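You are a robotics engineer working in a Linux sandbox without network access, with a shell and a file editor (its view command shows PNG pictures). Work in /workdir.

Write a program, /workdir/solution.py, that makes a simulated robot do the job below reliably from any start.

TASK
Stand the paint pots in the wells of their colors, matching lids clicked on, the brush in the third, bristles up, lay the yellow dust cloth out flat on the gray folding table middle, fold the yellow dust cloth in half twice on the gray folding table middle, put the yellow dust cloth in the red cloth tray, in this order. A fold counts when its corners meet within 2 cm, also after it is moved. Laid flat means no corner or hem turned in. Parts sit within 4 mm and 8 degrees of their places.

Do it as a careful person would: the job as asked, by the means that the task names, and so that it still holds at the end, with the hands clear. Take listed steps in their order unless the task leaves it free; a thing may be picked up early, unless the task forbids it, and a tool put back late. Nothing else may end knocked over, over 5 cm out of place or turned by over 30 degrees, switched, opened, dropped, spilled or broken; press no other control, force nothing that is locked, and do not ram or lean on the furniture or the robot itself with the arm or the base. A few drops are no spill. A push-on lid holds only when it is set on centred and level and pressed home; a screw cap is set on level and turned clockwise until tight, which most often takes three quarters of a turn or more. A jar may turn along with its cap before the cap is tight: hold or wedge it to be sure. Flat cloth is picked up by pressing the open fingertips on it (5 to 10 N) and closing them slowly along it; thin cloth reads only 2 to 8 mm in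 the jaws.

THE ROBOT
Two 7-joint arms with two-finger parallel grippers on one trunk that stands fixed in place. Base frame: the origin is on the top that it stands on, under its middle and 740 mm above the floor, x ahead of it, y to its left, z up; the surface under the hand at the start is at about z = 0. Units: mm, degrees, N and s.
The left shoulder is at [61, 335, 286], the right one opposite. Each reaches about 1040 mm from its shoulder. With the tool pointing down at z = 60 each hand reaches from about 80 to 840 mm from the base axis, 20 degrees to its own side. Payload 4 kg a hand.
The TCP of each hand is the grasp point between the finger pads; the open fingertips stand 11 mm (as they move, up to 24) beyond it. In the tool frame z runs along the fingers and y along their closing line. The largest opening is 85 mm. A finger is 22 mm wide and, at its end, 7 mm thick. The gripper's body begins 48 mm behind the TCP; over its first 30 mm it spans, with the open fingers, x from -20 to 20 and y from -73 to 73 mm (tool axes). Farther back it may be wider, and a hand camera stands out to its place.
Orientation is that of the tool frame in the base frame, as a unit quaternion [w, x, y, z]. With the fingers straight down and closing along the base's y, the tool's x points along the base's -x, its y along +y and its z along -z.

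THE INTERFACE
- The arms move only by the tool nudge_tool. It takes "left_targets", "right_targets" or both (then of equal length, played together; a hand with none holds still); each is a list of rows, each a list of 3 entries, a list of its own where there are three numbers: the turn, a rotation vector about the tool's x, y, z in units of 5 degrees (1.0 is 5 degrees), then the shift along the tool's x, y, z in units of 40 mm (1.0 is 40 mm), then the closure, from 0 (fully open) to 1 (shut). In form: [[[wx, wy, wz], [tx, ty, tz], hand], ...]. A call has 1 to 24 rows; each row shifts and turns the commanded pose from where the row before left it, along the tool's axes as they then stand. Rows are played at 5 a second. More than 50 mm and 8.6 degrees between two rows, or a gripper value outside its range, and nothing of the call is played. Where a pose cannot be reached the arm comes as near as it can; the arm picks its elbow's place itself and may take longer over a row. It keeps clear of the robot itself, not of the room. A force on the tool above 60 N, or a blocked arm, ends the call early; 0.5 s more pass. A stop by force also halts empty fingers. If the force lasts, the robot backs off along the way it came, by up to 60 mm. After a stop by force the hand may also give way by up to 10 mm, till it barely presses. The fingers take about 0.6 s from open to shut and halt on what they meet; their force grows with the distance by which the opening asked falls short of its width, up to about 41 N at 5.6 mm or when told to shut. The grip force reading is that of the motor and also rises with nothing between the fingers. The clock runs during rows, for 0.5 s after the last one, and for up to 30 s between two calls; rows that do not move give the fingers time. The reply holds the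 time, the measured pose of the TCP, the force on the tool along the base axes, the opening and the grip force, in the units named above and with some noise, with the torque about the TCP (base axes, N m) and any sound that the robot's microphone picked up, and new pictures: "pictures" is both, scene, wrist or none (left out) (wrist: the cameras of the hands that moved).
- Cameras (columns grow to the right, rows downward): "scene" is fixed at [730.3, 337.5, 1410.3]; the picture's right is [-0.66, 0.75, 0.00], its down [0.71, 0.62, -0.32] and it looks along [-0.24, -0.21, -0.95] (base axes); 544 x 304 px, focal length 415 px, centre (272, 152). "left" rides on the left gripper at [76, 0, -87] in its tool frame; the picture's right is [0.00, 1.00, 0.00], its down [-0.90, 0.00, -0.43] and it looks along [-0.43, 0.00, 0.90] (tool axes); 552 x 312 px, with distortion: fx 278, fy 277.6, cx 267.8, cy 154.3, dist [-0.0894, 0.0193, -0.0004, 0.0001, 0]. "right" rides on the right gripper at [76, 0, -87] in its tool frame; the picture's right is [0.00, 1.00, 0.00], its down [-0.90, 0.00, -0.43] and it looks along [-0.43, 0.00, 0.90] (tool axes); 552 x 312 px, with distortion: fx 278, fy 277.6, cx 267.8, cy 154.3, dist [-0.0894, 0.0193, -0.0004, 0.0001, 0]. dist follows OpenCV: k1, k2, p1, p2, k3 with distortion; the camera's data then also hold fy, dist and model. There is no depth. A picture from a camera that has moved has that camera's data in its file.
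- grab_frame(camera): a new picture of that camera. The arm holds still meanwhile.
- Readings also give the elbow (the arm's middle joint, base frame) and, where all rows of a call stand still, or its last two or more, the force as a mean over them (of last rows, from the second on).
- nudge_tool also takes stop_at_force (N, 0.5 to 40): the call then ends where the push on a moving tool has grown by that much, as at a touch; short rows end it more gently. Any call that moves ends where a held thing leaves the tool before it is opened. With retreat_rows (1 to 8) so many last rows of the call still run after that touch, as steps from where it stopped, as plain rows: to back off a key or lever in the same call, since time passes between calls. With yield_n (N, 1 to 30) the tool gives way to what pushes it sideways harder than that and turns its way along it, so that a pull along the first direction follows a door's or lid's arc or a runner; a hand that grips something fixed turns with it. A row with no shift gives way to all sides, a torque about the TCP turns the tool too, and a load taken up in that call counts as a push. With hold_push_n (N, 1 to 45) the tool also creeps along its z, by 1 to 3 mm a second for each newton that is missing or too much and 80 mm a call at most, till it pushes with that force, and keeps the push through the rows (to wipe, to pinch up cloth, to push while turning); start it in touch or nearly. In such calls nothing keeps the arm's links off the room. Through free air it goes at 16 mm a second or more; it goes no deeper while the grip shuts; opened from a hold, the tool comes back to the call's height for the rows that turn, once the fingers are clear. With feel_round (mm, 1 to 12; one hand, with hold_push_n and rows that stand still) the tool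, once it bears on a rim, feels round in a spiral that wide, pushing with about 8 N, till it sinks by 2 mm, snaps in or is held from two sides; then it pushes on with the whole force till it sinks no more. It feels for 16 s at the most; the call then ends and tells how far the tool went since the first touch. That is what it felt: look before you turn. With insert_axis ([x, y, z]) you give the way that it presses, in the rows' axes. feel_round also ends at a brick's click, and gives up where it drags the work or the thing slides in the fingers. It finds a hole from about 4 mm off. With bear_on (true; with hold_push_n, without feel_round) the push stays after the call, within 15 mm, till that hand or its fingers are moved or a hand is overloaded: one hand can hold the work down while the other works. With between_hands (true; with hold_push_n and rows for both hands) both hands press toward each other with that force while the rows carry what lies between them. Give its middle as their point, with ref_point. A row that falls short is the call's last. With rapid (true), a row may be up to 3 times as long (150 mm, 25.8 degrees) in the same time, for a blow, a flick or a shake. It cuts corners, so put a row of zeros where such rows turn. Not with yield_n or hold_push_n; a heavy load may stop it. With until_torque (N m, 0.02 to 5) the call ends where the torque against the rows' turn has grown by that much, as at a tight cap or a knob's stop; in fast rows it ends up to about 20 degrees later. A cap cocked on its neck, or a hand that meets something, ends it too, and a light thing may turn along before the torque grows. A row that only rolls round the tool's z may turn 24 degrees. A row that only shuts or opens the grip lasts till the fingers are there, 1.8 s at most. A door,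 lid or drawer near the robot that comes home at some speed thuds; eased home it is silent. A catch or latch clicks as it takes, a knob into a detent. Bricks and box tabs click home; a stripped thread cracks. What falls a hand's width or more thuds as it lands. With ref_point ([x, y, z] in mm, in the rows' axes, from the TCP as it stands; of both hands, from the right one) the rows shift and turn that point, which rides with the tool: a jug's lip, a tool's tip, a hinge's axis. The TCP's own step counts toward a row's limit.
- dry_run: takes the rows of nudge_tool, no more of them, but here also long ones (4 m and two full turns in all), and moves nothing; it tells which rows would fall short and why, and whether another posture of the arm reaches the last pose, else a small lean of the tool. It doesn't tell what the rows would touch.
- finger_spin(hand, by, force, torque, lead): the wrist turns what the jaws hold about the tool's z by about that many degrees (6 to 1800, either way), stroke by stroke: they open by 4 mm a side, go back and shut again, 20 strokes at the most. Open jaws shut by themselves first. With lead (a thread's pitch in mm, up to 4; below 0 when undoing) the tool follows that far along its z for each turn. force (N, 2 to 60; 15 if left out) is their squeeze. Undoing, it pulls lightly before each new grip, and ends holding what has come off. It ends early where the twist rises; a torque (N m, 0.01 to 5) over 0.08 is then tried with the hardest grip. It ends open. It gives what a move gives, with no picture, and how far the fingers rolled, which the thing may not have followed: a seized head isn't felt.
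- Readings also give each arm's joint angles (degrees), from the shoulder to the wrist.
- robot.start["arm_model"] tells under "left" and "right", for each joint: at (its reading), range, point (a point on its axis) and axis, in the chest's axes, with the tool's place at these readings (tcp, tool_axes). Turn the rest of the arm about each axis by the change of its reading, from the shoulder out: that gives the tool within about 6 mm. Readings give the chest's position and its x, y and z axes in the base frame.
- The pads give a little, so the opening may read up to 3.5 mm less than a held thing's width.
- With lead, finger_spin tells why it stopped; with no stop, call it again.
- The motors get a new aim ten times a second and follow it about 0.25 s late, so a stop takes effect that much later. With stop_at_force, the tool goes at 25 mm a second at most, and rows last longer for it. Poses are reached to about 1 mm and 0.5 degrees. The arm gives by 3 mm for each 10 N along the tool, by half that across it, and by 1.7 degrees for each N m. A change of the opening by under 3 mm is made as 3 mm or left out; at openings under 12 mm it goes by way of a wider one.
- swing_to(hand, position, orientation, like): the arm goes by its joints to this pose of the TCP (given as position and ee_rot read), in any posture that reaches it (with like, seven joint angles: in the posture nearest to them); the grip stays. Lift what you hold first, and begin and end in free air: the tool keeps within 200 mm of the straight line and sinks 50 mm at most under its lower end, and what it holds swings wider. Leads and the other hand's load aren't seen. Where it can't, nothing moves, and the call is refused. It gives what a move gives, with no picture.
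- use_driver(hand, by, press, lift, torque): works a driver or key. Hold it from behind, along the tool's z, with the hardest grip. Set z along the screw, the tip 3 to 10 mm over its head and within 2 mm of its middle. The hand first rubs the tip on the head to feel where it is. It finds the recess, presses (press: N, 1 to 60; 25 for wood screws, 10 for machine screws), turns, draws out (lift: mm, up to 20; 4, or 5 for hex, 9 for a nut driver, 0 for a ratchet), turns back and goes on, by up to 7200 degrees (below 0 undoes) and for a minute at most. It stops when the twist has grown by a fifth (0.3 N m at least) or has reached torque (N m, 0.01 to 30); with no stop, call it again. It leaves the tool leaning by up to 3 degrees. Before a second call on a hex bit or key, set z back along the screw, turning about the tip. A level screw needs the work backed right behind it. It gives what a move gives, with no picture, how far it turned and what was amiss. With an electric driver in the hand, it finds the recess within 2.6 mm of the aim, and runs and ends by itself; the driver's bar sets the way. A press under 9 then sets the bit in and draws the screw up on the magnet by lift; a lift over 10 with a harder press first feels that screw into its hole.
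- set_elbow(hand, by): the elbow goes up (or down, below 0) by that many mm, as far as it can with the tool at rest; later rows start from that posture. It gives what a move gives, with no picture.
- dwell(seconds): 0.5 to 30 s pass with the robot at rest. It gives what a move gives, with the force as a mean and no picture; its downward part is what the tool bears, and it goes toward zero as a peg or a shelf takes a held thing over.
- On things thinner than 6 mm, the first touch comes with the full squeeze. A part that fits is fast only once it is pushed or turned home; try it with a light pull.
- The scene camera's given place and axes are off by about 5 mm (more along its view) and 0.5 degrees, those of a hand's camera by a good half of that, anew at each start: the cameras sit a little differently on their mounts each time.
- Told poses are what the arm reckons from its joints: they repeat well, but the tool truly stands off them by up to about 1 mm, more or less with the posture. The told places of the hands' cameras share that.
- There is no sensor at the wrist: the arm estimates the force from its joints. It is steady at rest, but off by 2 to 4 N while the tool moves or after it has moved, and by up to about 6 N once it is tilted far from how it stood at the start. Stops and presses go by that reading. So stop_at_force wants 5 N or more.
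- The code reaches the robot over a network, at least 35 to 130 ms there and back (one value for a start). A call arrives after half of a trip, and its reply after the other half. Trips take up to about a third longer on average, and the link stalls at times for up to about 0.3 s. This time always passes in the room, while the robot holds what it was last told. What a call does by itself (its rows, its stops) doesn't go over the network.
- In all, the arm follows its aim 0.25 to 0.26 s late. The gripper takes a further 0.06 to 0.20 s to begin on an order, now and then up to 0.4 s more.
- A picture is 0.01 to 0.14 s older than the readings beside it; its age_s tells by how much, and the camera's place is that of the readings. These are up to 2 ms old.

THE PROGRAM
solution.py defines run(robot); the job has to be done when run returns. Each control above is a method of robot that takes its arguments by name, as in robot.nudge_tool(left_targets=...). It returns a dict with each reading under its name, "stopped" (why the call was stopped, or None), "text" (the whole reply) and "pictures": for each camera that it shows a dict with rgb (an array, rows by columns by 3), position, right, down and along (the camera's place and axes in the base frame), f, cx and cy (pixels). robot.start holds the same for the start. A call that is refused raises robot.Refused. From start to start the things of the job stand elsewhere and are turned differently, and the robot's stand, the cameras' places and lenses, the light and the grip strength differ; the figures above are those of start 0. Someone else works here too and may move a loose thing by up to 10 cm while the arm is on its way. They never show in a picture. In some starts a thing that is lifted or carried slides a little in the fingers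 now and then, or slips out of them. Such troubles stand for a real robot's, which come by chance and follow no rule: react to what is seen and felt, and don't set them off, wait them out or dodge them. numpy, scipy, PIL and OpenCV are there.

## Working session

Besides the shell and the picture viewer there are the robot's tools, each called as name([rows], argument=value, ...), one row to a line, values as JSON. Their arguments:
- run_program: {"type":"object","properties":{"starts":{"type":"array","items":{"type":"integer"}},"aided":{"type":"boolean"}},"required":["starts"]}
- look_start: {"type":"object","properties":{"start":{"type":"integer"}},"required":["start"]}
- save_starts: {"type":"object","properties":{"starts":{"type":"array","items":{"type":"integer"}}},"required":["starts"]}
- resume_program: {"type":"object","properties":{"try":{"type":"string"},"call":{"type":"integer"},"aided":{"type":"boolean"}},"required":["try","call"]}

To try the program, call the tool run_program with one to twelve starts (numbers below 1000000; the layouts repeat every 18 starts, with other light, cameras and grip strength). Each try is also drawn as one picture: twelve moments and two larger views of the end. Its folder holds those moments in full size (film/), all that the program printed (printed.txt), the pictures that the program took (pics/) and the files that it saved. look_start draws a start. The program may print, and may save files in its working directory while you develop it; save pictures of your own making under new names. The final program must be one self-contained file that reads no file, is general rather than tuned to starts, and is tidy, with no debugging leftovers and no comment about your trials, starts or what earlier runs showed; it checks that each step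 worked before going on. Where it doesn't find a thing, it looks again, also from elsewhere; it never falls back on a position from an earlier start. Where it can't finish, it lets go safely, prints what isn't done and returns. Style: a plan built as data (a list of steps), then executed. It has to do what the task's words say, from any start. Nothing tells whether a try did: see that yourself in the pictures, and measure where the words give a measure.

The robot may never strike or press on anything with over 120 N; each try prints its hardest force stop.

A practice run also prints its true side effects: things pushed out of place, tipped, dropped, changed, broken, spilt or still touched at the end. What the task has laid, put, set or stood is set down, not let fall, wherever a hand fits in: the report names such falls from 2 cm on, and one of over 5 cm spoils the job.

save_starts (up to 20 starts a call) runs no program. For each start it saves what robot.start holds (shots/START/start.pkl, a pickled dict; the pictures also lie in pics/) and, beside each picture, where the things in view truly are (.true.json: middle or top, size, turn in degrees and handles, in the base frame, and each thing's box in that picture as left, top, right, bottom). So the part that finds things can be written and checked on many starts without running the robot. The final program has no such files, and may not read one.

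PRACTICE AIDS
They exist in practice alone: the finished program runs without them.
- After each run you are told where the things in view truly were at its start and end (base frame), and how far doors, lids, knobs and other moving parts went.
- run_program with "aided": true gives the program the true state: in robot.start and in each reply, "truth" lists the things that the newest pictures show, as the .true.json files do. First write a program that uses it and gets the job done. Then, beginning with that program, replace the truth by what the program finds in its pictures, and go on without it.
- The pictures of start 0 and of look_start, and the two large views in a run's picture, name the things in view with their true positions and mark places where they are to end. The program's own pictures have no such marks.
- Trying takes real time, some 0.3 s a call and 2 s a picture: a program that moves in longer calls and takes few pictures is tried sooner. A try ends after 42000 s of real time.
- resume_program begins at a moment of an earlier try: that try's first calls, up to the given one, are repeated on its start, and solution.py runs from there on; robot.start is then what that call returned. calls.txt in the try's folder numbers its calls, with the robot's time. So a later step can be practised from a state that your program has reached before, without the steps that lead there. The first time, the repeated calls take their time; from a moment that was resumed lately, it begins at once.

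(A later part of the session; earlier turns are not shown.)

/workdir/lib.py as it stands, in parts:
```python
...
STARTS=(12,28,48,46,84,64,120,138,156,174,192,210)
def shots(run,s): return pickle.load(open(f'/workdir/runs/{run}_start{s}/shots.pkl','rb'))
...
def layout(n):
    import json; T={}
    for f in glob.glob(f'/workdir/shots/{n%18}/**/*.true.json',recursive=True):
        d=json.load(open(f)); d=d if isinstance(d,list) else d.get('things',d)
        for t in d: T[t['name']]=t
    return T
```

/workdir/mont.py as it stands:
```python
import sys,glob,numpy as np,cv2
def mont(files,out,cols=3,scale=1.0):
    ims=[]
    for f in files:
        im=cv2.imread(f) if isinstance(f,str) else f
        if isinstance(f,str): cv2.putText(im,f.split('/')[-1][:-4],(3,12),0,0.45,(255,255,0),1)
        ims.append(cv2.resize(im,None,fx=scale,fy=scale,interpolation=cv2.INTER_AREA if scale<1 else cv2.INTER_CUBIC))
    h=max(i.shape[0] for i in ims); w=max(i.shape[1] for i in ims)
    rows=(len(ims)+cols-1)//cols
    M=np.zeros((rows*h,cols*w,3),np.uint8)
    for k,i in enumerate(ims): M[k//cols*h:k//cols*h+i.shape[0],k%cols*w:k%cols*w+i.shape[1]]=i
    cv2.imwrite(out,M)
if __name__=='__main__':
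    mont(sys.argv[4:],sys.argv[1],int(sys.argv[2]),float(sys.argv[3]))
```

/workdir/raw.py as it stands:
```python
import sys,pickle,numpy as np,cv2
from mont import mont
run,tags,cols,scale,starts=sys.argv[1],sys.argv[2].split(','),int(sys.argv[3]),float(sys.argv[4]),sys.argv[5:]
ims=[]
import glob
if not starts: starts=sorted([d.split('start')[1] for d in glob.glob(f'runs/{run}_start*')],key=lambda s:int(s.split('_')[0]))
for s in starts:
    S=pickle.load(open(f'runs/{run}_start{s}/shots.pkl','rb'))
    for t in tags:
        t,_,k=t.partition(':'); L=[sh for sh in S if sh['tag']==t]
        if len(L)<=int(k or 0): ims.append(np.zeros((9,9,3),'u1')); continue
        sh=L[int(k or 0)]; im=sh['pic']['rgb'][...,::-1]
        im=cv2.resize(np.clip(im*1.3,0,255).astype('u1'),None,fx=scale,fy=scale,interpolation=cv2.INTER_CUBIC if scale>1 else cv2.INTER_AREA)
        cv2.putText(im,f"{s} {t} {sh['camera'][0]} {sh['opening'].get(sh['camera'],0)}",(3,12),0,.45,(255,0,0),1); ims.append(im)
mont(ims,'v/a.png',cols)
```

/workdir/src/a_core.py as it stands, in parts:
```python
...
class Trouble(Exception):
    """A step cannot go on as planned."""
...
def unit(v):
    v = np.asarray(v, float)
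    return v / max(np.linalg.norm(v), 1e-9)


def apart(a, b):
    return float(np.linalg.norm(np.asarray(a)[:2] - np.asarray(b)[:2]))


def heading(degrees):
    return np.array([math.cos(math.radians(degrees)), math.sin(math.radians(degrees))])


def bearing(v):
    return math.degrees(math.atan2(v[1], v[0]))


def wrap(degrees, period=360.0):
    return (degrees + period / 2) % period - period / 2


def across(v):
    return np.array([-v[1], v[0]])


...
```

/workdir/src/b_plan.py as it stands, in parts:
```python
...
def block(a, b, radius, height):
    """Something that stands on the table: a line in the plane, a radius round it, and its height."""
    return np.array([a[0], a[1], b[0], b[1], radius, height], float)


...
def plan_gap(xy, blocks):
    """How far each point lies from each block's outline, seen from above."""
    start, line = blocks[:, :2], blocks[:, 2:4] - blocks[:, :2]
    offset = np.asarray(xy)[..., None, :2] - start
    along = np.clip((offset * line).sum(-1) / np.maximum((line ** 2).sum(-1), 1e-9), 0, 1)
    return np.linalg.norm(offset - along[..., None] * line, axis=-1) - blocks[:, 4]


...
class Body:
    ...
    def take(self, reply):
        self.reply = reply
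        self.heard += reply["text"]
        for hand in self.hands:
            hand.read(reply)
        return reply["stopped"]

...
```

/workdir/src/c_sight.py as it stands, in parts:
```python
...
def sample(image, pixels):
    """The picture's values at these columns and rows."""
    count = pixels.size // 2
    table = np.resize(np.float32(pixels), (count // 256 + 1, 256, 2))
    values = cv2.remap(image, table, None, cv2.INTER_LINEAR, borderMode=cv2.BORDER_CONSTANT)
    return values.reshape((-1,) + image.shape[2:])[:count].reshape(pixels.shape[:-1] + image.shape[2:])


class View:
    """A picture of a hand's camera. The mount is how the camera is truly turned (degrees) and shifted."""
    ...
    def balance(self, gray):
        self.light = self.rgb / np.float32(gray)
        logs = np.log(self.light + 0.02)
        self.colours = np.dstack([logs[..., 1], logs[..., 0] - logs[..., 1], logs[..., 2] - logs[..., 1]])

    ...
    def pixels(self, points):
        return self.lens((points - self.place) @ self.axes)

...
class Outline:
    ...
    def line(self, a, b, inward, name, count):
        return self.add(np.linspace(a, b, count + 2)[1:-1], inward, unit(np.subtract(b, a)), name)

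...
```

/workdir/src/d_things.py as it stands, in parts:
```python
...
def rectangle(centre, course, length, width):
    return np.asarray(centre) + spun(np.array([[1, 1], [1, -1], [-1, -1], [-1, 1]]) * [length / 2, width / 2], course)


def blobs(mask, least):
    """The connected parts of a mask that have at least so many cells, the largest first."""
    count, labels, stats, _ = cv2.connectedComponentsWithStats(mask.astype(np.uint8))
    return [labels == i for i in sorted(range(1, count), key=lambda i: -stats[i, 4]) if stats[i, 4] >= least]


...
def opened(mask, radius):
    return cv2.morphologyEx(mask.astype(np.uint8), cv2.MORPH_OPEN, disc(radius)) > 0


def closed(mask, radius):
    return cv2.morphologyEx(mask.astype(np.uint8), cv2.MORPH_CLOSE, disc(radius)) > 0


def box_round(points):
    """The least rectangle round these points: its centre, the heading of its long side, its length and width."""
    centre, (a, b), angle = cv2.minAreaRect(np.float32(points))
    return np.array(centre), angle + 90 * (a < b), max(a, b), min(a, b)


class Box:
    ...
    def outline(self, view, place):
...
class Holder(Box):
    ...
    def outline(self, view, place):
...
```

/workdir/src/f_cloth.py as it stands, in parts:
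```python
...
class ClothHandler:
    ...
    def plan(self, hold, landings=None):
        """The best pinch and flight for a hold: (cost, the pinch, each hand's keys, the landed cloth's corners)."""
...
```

View /workdir/v/a.png

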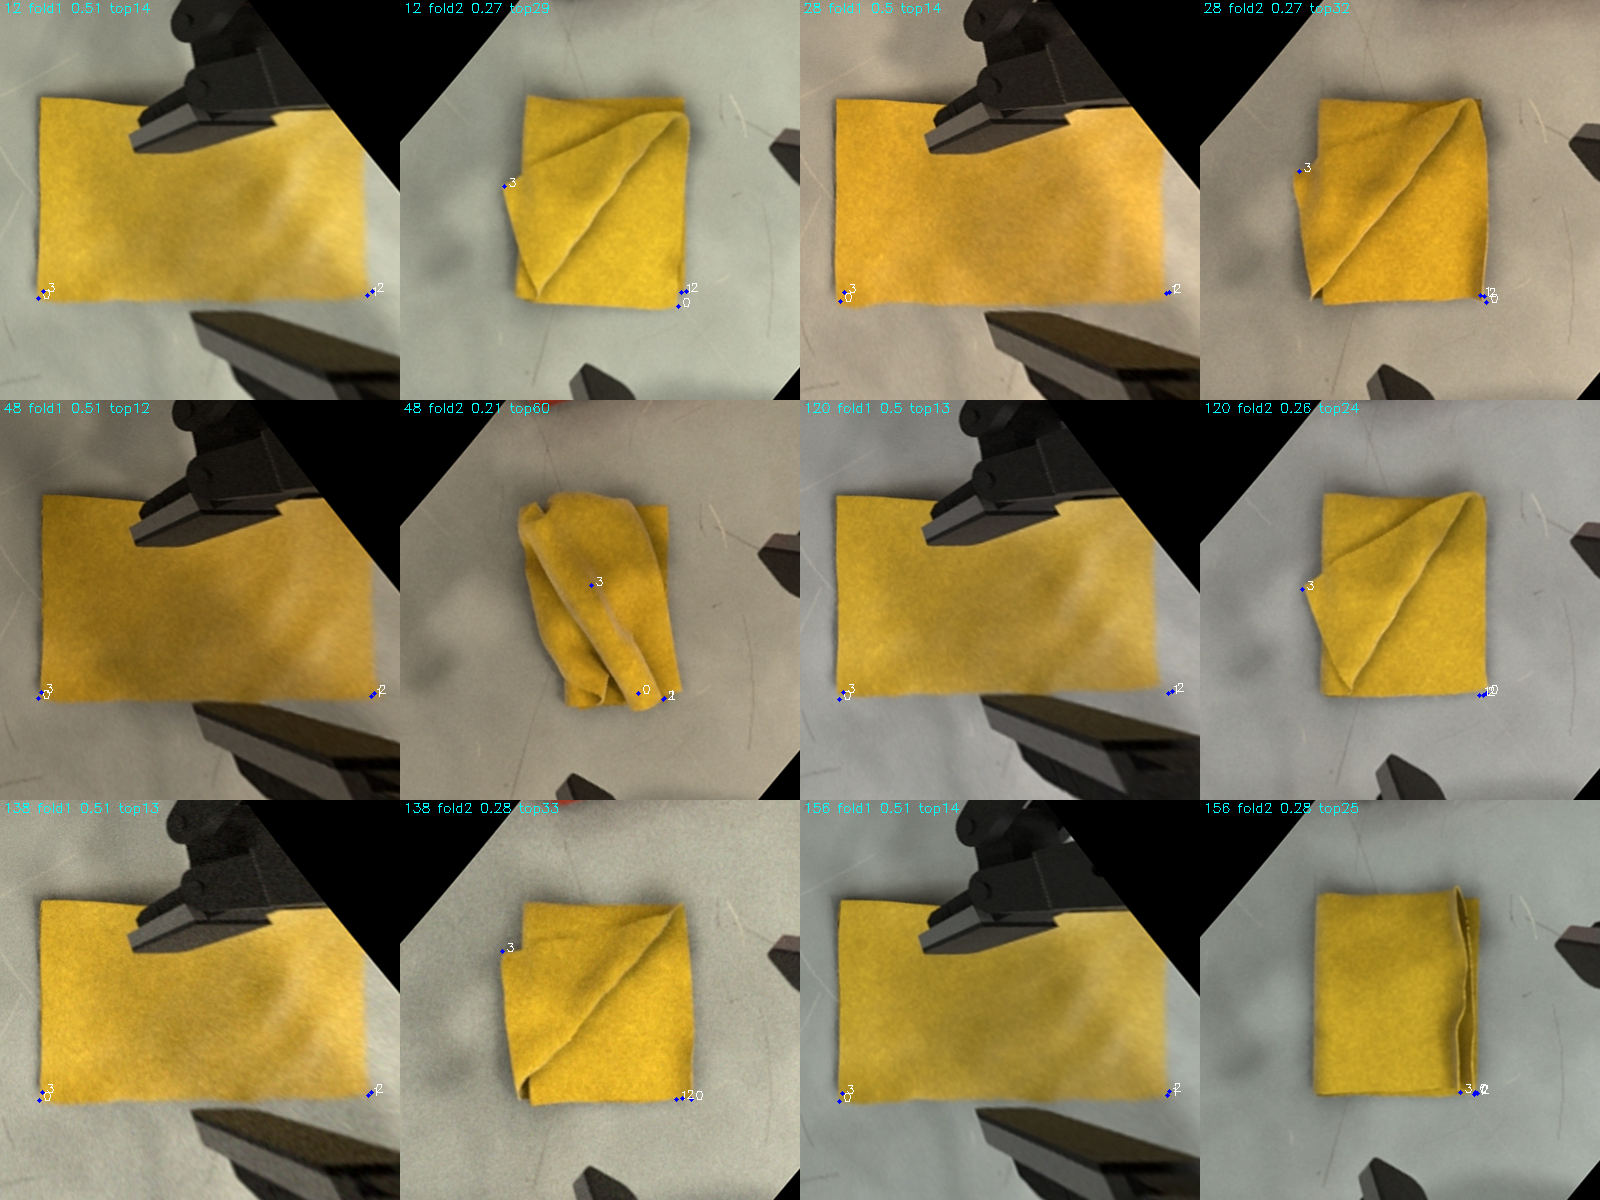

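```bash
cd /workdir; python3 - <<'E'
from lib import *
for s in STARTS:
    S=shots('013',s); edge=layout(s)['pot holder']['centre'][1]+416
    for sh in S:
        if sh['tag'] in('edge','trayb','trayc') and 'yellow dust cloth' in sh['truth']:
            C=np.array(sh['truth']['yellow dust cloth']['own_corners']); print(s,sh['tag'],' '.join(f'({c[0]:.0f},{c[1]-edge:.0f},{c[2]:.0f})' for c in C), sh['opening']['left'])
E
grep -h "VARIANT\|PLAN tray" runs/013_start{12,28,48,84,156,192}/log.txt | cut -c1-250; python3 raw.py 013 edge,traya,trayb,trayc 4 0.7 12 48 156 192
```

```text
12 edge (404,34,-12) (402,30,-23) (417,39,-34) (405,31,-13) 85.3
12 trayb (404,34,-12) (403,30,-23) (417,38,-34) (405,32,-12) 70.5
12 trayc (405,38,20) (411,7,4) (430,10,0) (407,35,16) 4.9
28 edge (405,39,-7) (400,25,-36) (411,37,-42) (405,28,-12) 85.1
28 trayb (405,39,-6) (400,24,-36) (413,32,-41) (405,29,-11) 70.3
28 trayc (404,46,22) (402,18,-31) (426,3,-12) (412,25,10) 5.3
48 edge (403,19,-43) (403,35,-20) (401,33,-22) (385,19,-27) 83.2
48 trayb (403,19,-43) (403,35,-20) (401,33,-22) (385,19,-27) 69.2
48 trayc (404,1,-17) (404,46,16) (415,22,6) (398,1,-9) 6.4
46 edge (406,38,-12) (395,8,-35) (417,22,-68) (410,18,8) 85.2
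46 trayb (406,38,-13) (396,4,-35) (421,14,-67) (410,18,8) 71.3
46 trayc (412,48,7) (413,-8,-30) (420,8,-37) (410,18,5) 4.1
84 edge (413,31,-1) (390,26,-32) (421,28,-54) (406,20,3) 85.3
84 trayb (413,31,0) (393,15,-37) (429,21,-51) (406,20,4) 69.2
84 trayc (416,32,8) (408,1,-22) (438,1,-12) (406,20,7) 4.8
64 edge (398,18,-45) (399,32,-18) (420,20,-16) (387,18,-31) 85.2
64 trayb (398,15,-45) (399,32,-17) (420,20,-16) (389,15,-31) 71.2
64 trayc (396,10,-10) (399,43,8) (424,30,4) (397,3,2) 4.4
120 edge (397,33,-10) (395,29,-26) (411,36,-33) (397,32,-11) 84.7
120 trayb (397,33,-10) (397,26,-26) (411,35,-33) (397,31,-11) 70.0
120 trayc (399,38,21) (407,6,-24) (421,9,2) (399,37,18) 4.4
138 edge (388,19,-62) (330,18,-40) (466,1,-72) (418,-60,3) 85.2
138 trayb (388,19,-62) (330,18,-40) (466,1,-72) (418,-60,3) 70.4
138 trayc (389,20,-56) (331,18,-40) (466,1,-72) (418,-60,3) 0.0
156 edge (393,25,-27) (402,32,3) (402,32,-2) (375,19,-12) 83.3
156 trayb (393,24,-28) (402,32,2) (402,32,-2) (375,18,-13) 69.3
156 trayc (408,0,0) (400,32,18) (400,31,16) (387,1,6) 4.5
192 edge (400,34,-18) (400,29,-29) (413,35,-38) (402,33,-19) 83.2
192 trayb (400,34,-18) (405,21,-28) (417,26,-40) (402,32,-19) 71.2
192 trayc (402,46,11) (415,8,-23) (423,5,2) (403,43,9) 5.2
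210 edge (429,20,-84) (386,18,-37) (500,-53,6) (367,4,-16) 85.2
210 trayb (429,21,-84) (390,11,-35) (500,-53,6) (368,2,-15) 71.2
210 trayc (408,-6,-64) (398,0,-2) (499,-50,5) (383,1,-9) 4.3
VARIANT d 44 z 14 end 1 style 0 depth 24 th 65 25
PLAN tray 0.1 cpu 0 [[529.0, -141.0], [488.0, -12.0], [645.0, 39.0], [686.0, -90.0]] [405.6 580.5  14.1  29.3  31.8 -56.7   0. ] [506.4 -20.2  33.8  68.7  23.3  -9.1   0. ]
VARIANT d 52 z 14 end 1 style 0 depth 32 th 65 25
PLAN tray 0.1 cpu 0 [[502.0, -207.0], [493.0, -72.0], [658.0, -61.0], [667.0, -196.0]] [407.4 578.3  14.1  30.   32.5 -56.3   0. ] [511.3 -86.1  33.8  54.7  20.4 -14.4   0. ]
VARIANT d 44 z 24 end -1 style 0 depth 32 th 65 38
PLAN tray 8.7 cpu 0 [[645.0, 39.0], [686.0, -90.0], [529.0, -141.0], [488.0, -12.0]] [400.6 578.2  14.1  32.8  35.2 -54.7   0. ] [636.8  25.4  33.8 -32.7 -13.5 -21.    0. ]
VARIANT d 44 z 14 end 1 style 0 depth 24 th 80 25
PLAN tray 1.9 cpu 0 [[645.0, 39.0], [686.0, -90.0], [529.0, -141.0], [488.0, -12.0]] [407.9 580.    8.2  28.6  38.3 -70.2   0. ] [636.2  24.5  33.8 -32.7 -13.5 -21.    0. ]
VARIANT d 44 z 14 end -1 style 1 depth 24 th 65 38
PLAN tray 3.1 cpu 0 [[529.0, -141.0], [488.0, -12.0], [645.0, 39.0], [686.0, -90.0]] [397.6 578.3  14.1  31.1  33.5 -55.7   0. ] [500.2 -17.8  30.9  68.7  35.4 -13.8   0. ]
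VARIANT d 44 z 24 end 1 style 1 depth 32 th 80 25
PLAN tray 0.1 cpu 0 [[529.0, -141.0], [488.0, -12.0], [645.0, 39.0], [686.0, -90.0]] [403.1 580.    8.2  30.3  40.4 -69.    0. ] [509.8 -21.6  33.8  68.7  23.3  -9.1   0. ]
```

View /workdir/v/a.png

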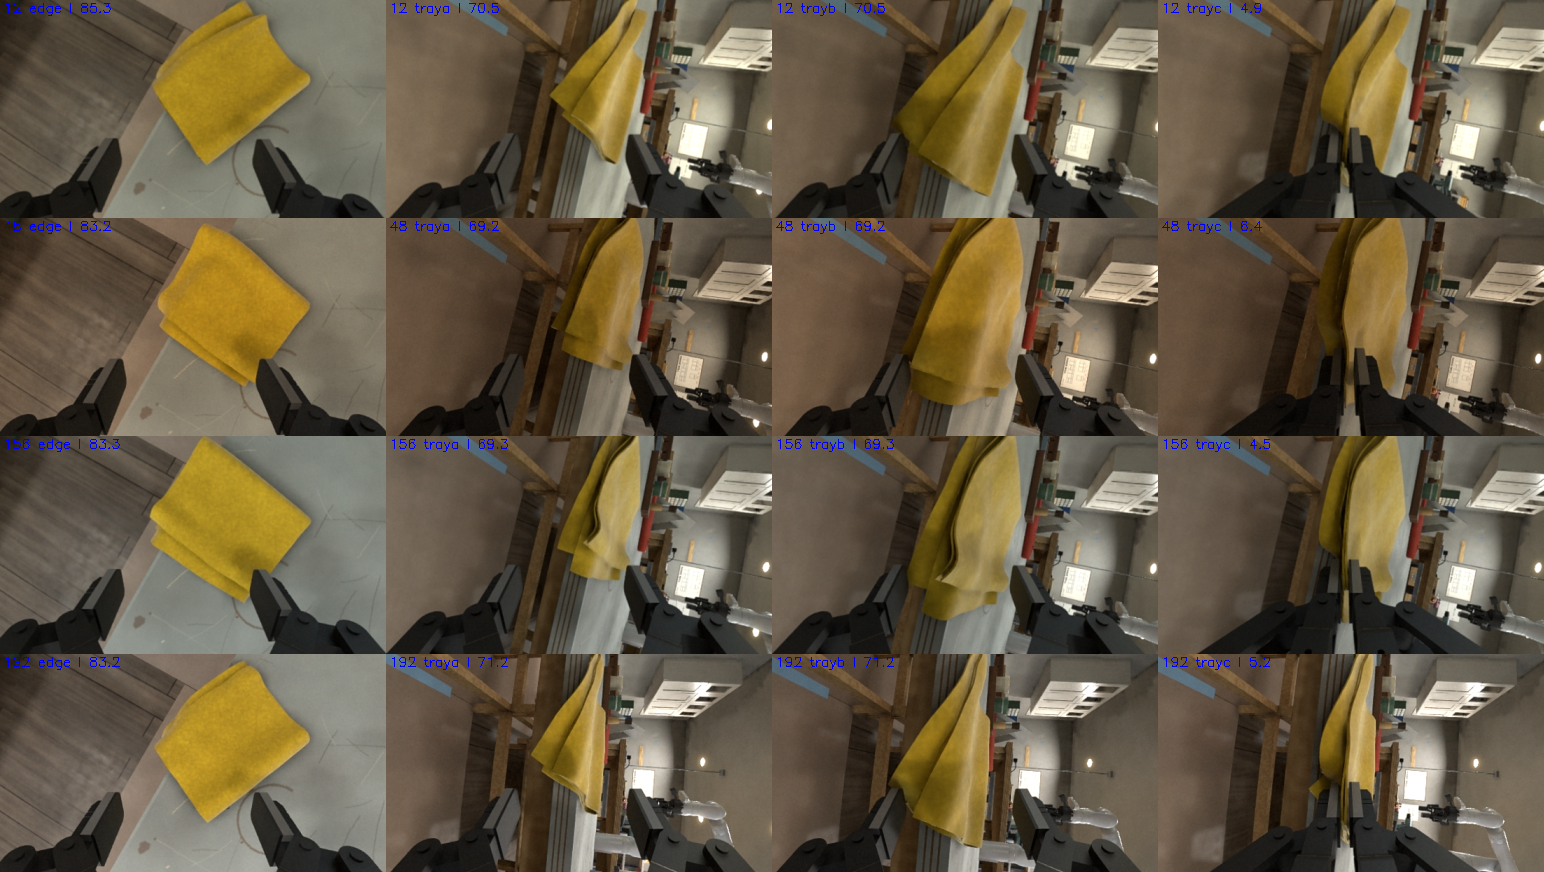

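```bash
cd /workdir
cat > src/f_sheet.py <<'E'


# ---------------------------------------------------------------- seeing the cloth

CLOTH = np.array([330.0, 270.0])


def fit_line(points):
    """A point on the line through these points, its direction, and how far they stray from it."""
    dx, dy, x, y = cv2.fitLine(np.float32(points), cv2.DIST_HUBER, 0.7, 0.01, 0.01)[:, 0].astype(float)
    along = np.array([dx, dy]) * np.sign(np.array([dx, dy]) @ (points[-1] - points[0]))
    return np.array([x, y]), along, float(np.std((points - (x, y)) @ across(along)))


def crossing(first, second):
    normal = across(second[1])
    return first[0] + first[1] * ((second[0] - first[0]) @ normal) / (first[1] @ normal + 1e-9)


@dataclasses.dataclass(eq=False)
class Corner:
    """A point of the outline that may be one of the cloth's corners."""
    xy: np.ndarray
    inward: float
    index: int
    trust: float


class Sheet:
    """The cloth as one picture shows it from above: its outline runs anticlockwise, a point to each mm."""

    def __init__(self, view, near, reach=330, z=2.0):
        self.grid, colours, seen = view.plan(z, near, reach, 1.0)
        self.shade = colours[..., 0]
        yellow = (colours[..., 2] < -0.52) & (colours[..., 1] < 0.6) & (colours[..., 1] < -0.45 * colours[..., 2]) & seen
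        found = blobs(opened(closed(yellow, 2), 2), 2500)
        if not found:
            raise Trouble("the cloth is not in sight")
        self.mask = ndimage.binary_fill_holes(found[0])
        border = max(cv2.findContours(self.mask.astype(np.uint8), cv2.RETR_EXTERNAL, cv2.CHAIN_APPROX_NONE)[0], key=len)[:, 0]
        self.whole = ndimage.minimum_filter(seen, 9, mode="constant")[border[:, 1], border[:, 0]].mean() > 0.985
        points = ndimage.gaussian_filter1d(self.grid[border[:, 1], border[:, 0]], 1.5, axis=0, mode="wrap")
        points = points[::int(np.sign(cv2.contourArea(np.float32(points), True)))]
        run = np.r_[0, np.cumsum(np.linalg.norm(np.diff(points, axis=0), axis=1))]
        self.outline = np.array([np.interp(np.arange(run[-1]), run, column) for column in points.T]).T
        self.area, self.centre = float(self.mask.sum()), self.grid[self.mask].mean(0)

    def stretch(self, first, last):
        return self.outline.take(np.arange(first, last), 0, mode="wrap")

    def quad(self):
        """The four-sided figure that fits the outline; its first side is a long one."""
        box = rectangle(*box_round(self.outline))[::-1]
        box = np.roll(box, int(apart(box[0], box[1]) < apart(box[1], box[2])), 0)
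        lines = []
        for a, b in zip(box, np.roll(box, -1, 0)):
            along, depth = ((self.outline - a) @ np.c_[unit(b - a), across(unit(b - a))]).T
            mine = (depth < 45) & (along > 14) & (along < apart(a, b) - 14)
            lines.append(fit_line(self.outline[mine][np.argsort(along[mine])]) if mine.sum() > 20 else (a, unit(b - a)))
        return np.array([crossing(lines[i - 1], lines[i]) for i in range(4)])

    def flaws(self, size):
        """How far the outline is from a rectangle of this size, in mm: in its sides' lengths, and at its worst point."""
        quad = self.quad()
        lengths = np.linalg.norm(np.roll(quad, -1, 0) - quad, axis=1)
        sides = np.array([block(a, b, 0, 0) for a, b in zip(quad, np.roll(quad, 1, 0))])
        cut = np.linalg.norm(self.outline[:, None] - quad, axis=2).min(0)
        return lengths - np.tile(size, 2), max(cut.max(), plan_gap(self.outline, sides).min(1).max())

    def roughness(self, region):
        """The steepest changes of shade within a region, in per cent for each mm."""
        slopes = np.hypot(*np.gradient(cv2.GaussianBlur(self.shade, (0, 0), 1.8)))
        return 100 * float(np.percentile(slopes[region], 97)) if region.any() else math.inf

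    def inside(self, margin):
        return cv2.distanceTransform(self.mask.astype(np.uint8), cv2.DIST_L2, 3) > margin

    def corners(self):
        """The outline's points that look most like a corner lying flat: sharp, square, straight-sided and smooth."""
        before, after = (np.roll(self.outline, step, 0) - self.outline for step in (14, -14))
        angles = np.degrees(np.arctan2(after[:, 0] * before[:, 1] - after[:, 1] * before[:, 0], (after * before).sum(1))) % 360
        inside, corners = self.inside(4), []
        for i in np.flatnonzero((angles == ndimage.minimum_filter1d(angles, 41, mode="wrap")) & (angles < 135)):
            first, second = fit_line(self.stretch(i - 30, i - 4)), fit_line(self.stretch(i + 5, i + 31))
            angle = 180 - wrap(bearing(second[1]) - bearing(first[1]))
            blunt = min(apart(crossing(first, second), self.outline[i]), 8.0)
            inward = bearing(second[1] - first[1])
            rough = self.roughness(inside & (np.linalg.norm(self.grid - self.outline[i], axis=2) < 42))
            doubt = ((angle - 90) / 22) ** 2 + (max(0.0, blunt - 2) / 2.5) ** 2 + ((first[2] + second[2]) / 1.2) ** 2 \
                + min(3.0, (rough / 2.5) ** 2)
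            corners.append(Corner(self.outline[i] - heading(inward) * min(blunt, 2.5), inward, i, math.exp(-doubt / 2)))
        return sorted(corners, key=lambda corner: -corner.trust)
E
git mv src/f_cloth.py src/g_cloth.py 2>/dev/null || mv src/f_cloth.py src/g_cloth.py
sed -i '/^CLOTH = np.array/d' src/g_cloth.py
cat >> lib.py <<'E'
def sheet_img(sh,label='',half=230,res=1.15,C=None,extra=None):
    c=sh.centre; g=np.arange(-half,half,res); X,Y=np.meshgrid(c[0]-g,c[1]-g,indexing='ij'); v=sh.view
    im=np.clip(sample(v.light,v.pixels(np.dstack([X,Y,0*X+2])))[...,::-1]*140,0,255).astype('u1').copy()
    to=lambda p:(int(round((c[1]-p[1]+half)/res)),int(round((c[0]-p[0]+half)/res)))
    for p in sh.outline[::5]: cv2.circle(im,to(p),0,(0,0,255),-1)
    for k,p in enumerate(C if C is not None else []): cv2.circle(im,to(p),2,(255,0,0),-1); cv2.putText(im,str(k),to(np.array(p[:2])+(-12,0)),0,.4,(255,255,255))
    cv2.putText(im,label,(3,12),0,.45,(255,255,0),1)
    return im,to
E
cat > t_heap.py <<'E'
from lib import *
import time
ims=[]
for s in (0,1,3,4,5,6,7,10,11,12,15,16):
    S=shots('005',s); sh=[x for x in S if x['tag']=='top'][0]; sh['opening']={'right':85}
    v=View(sh['pic'],85,np.zeros(6),np.ones(3)); g=np.median(v.rgb[v.clear>0],0); v.balance(g)
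    T=sh['truth']['yellow dust cloth']; t=time.time(); h=Sheet(v,T['centre']); h.view=v; K=h.corners(); t=time.time()-t
    im,to=sheet_img(h,f'{s} {h.whole} {h.area/89100:.2f} {t:.2f}s',C=T['own_corners'])
    for k in K: cv2.line(im,to(k.xy),to(k.xy+heading(k.inward)*40),(0,255,0)); cv2.putText(im,f'{k.trust:.2f}',to(k.xy-heading(k.inward)*15),0,.45,(0,0,0))
    ims.append(im)
mont(ims,'v/a.png',4)
E
python3 t_heap.py
```

```text
(no output)
```

View /workdir/v/a.png

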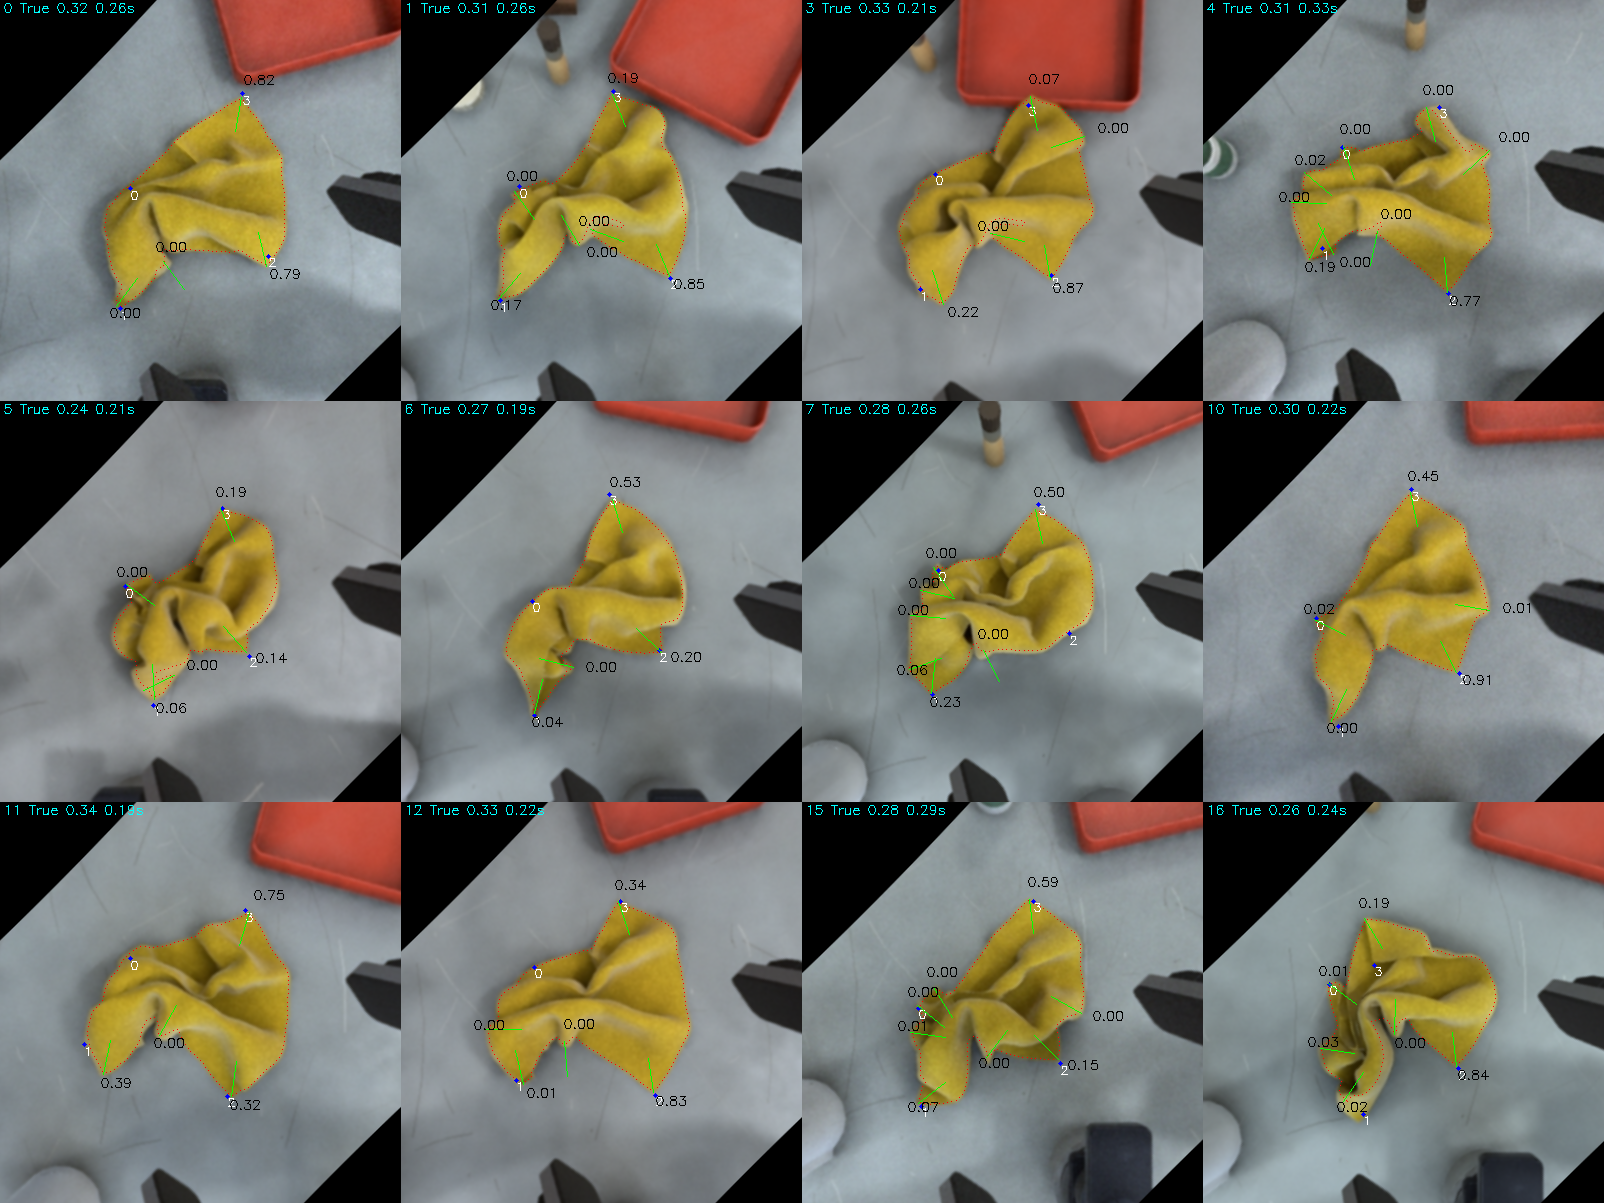

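```bash
cd /workdir; ls; wc -l src/*
```

```text
build.sh
close.py
fake.py
lib.py
mont.py
mounts013.pkl
pics
raw.py
runs
shots
show.py
solution.py
src
start0
t_box.py
t_fake.py
t_fit.py
t_heap.py
t_seek.py
v
   252 src/a_core.py
   310 src/b_plan.py
   183 src/c_sight.py
   278 src/d_things.py
    40 src/dev.py
   373 src/e_parts.py
    92 src/f_sheet.py
   240 src/g_cloth.py
    94 src/x1.py
    77 src/x2.py
   127 src/x3.py
    85 src/x4.py
   135 src/x5.py
   183 src/x6.py
  2469 total
```

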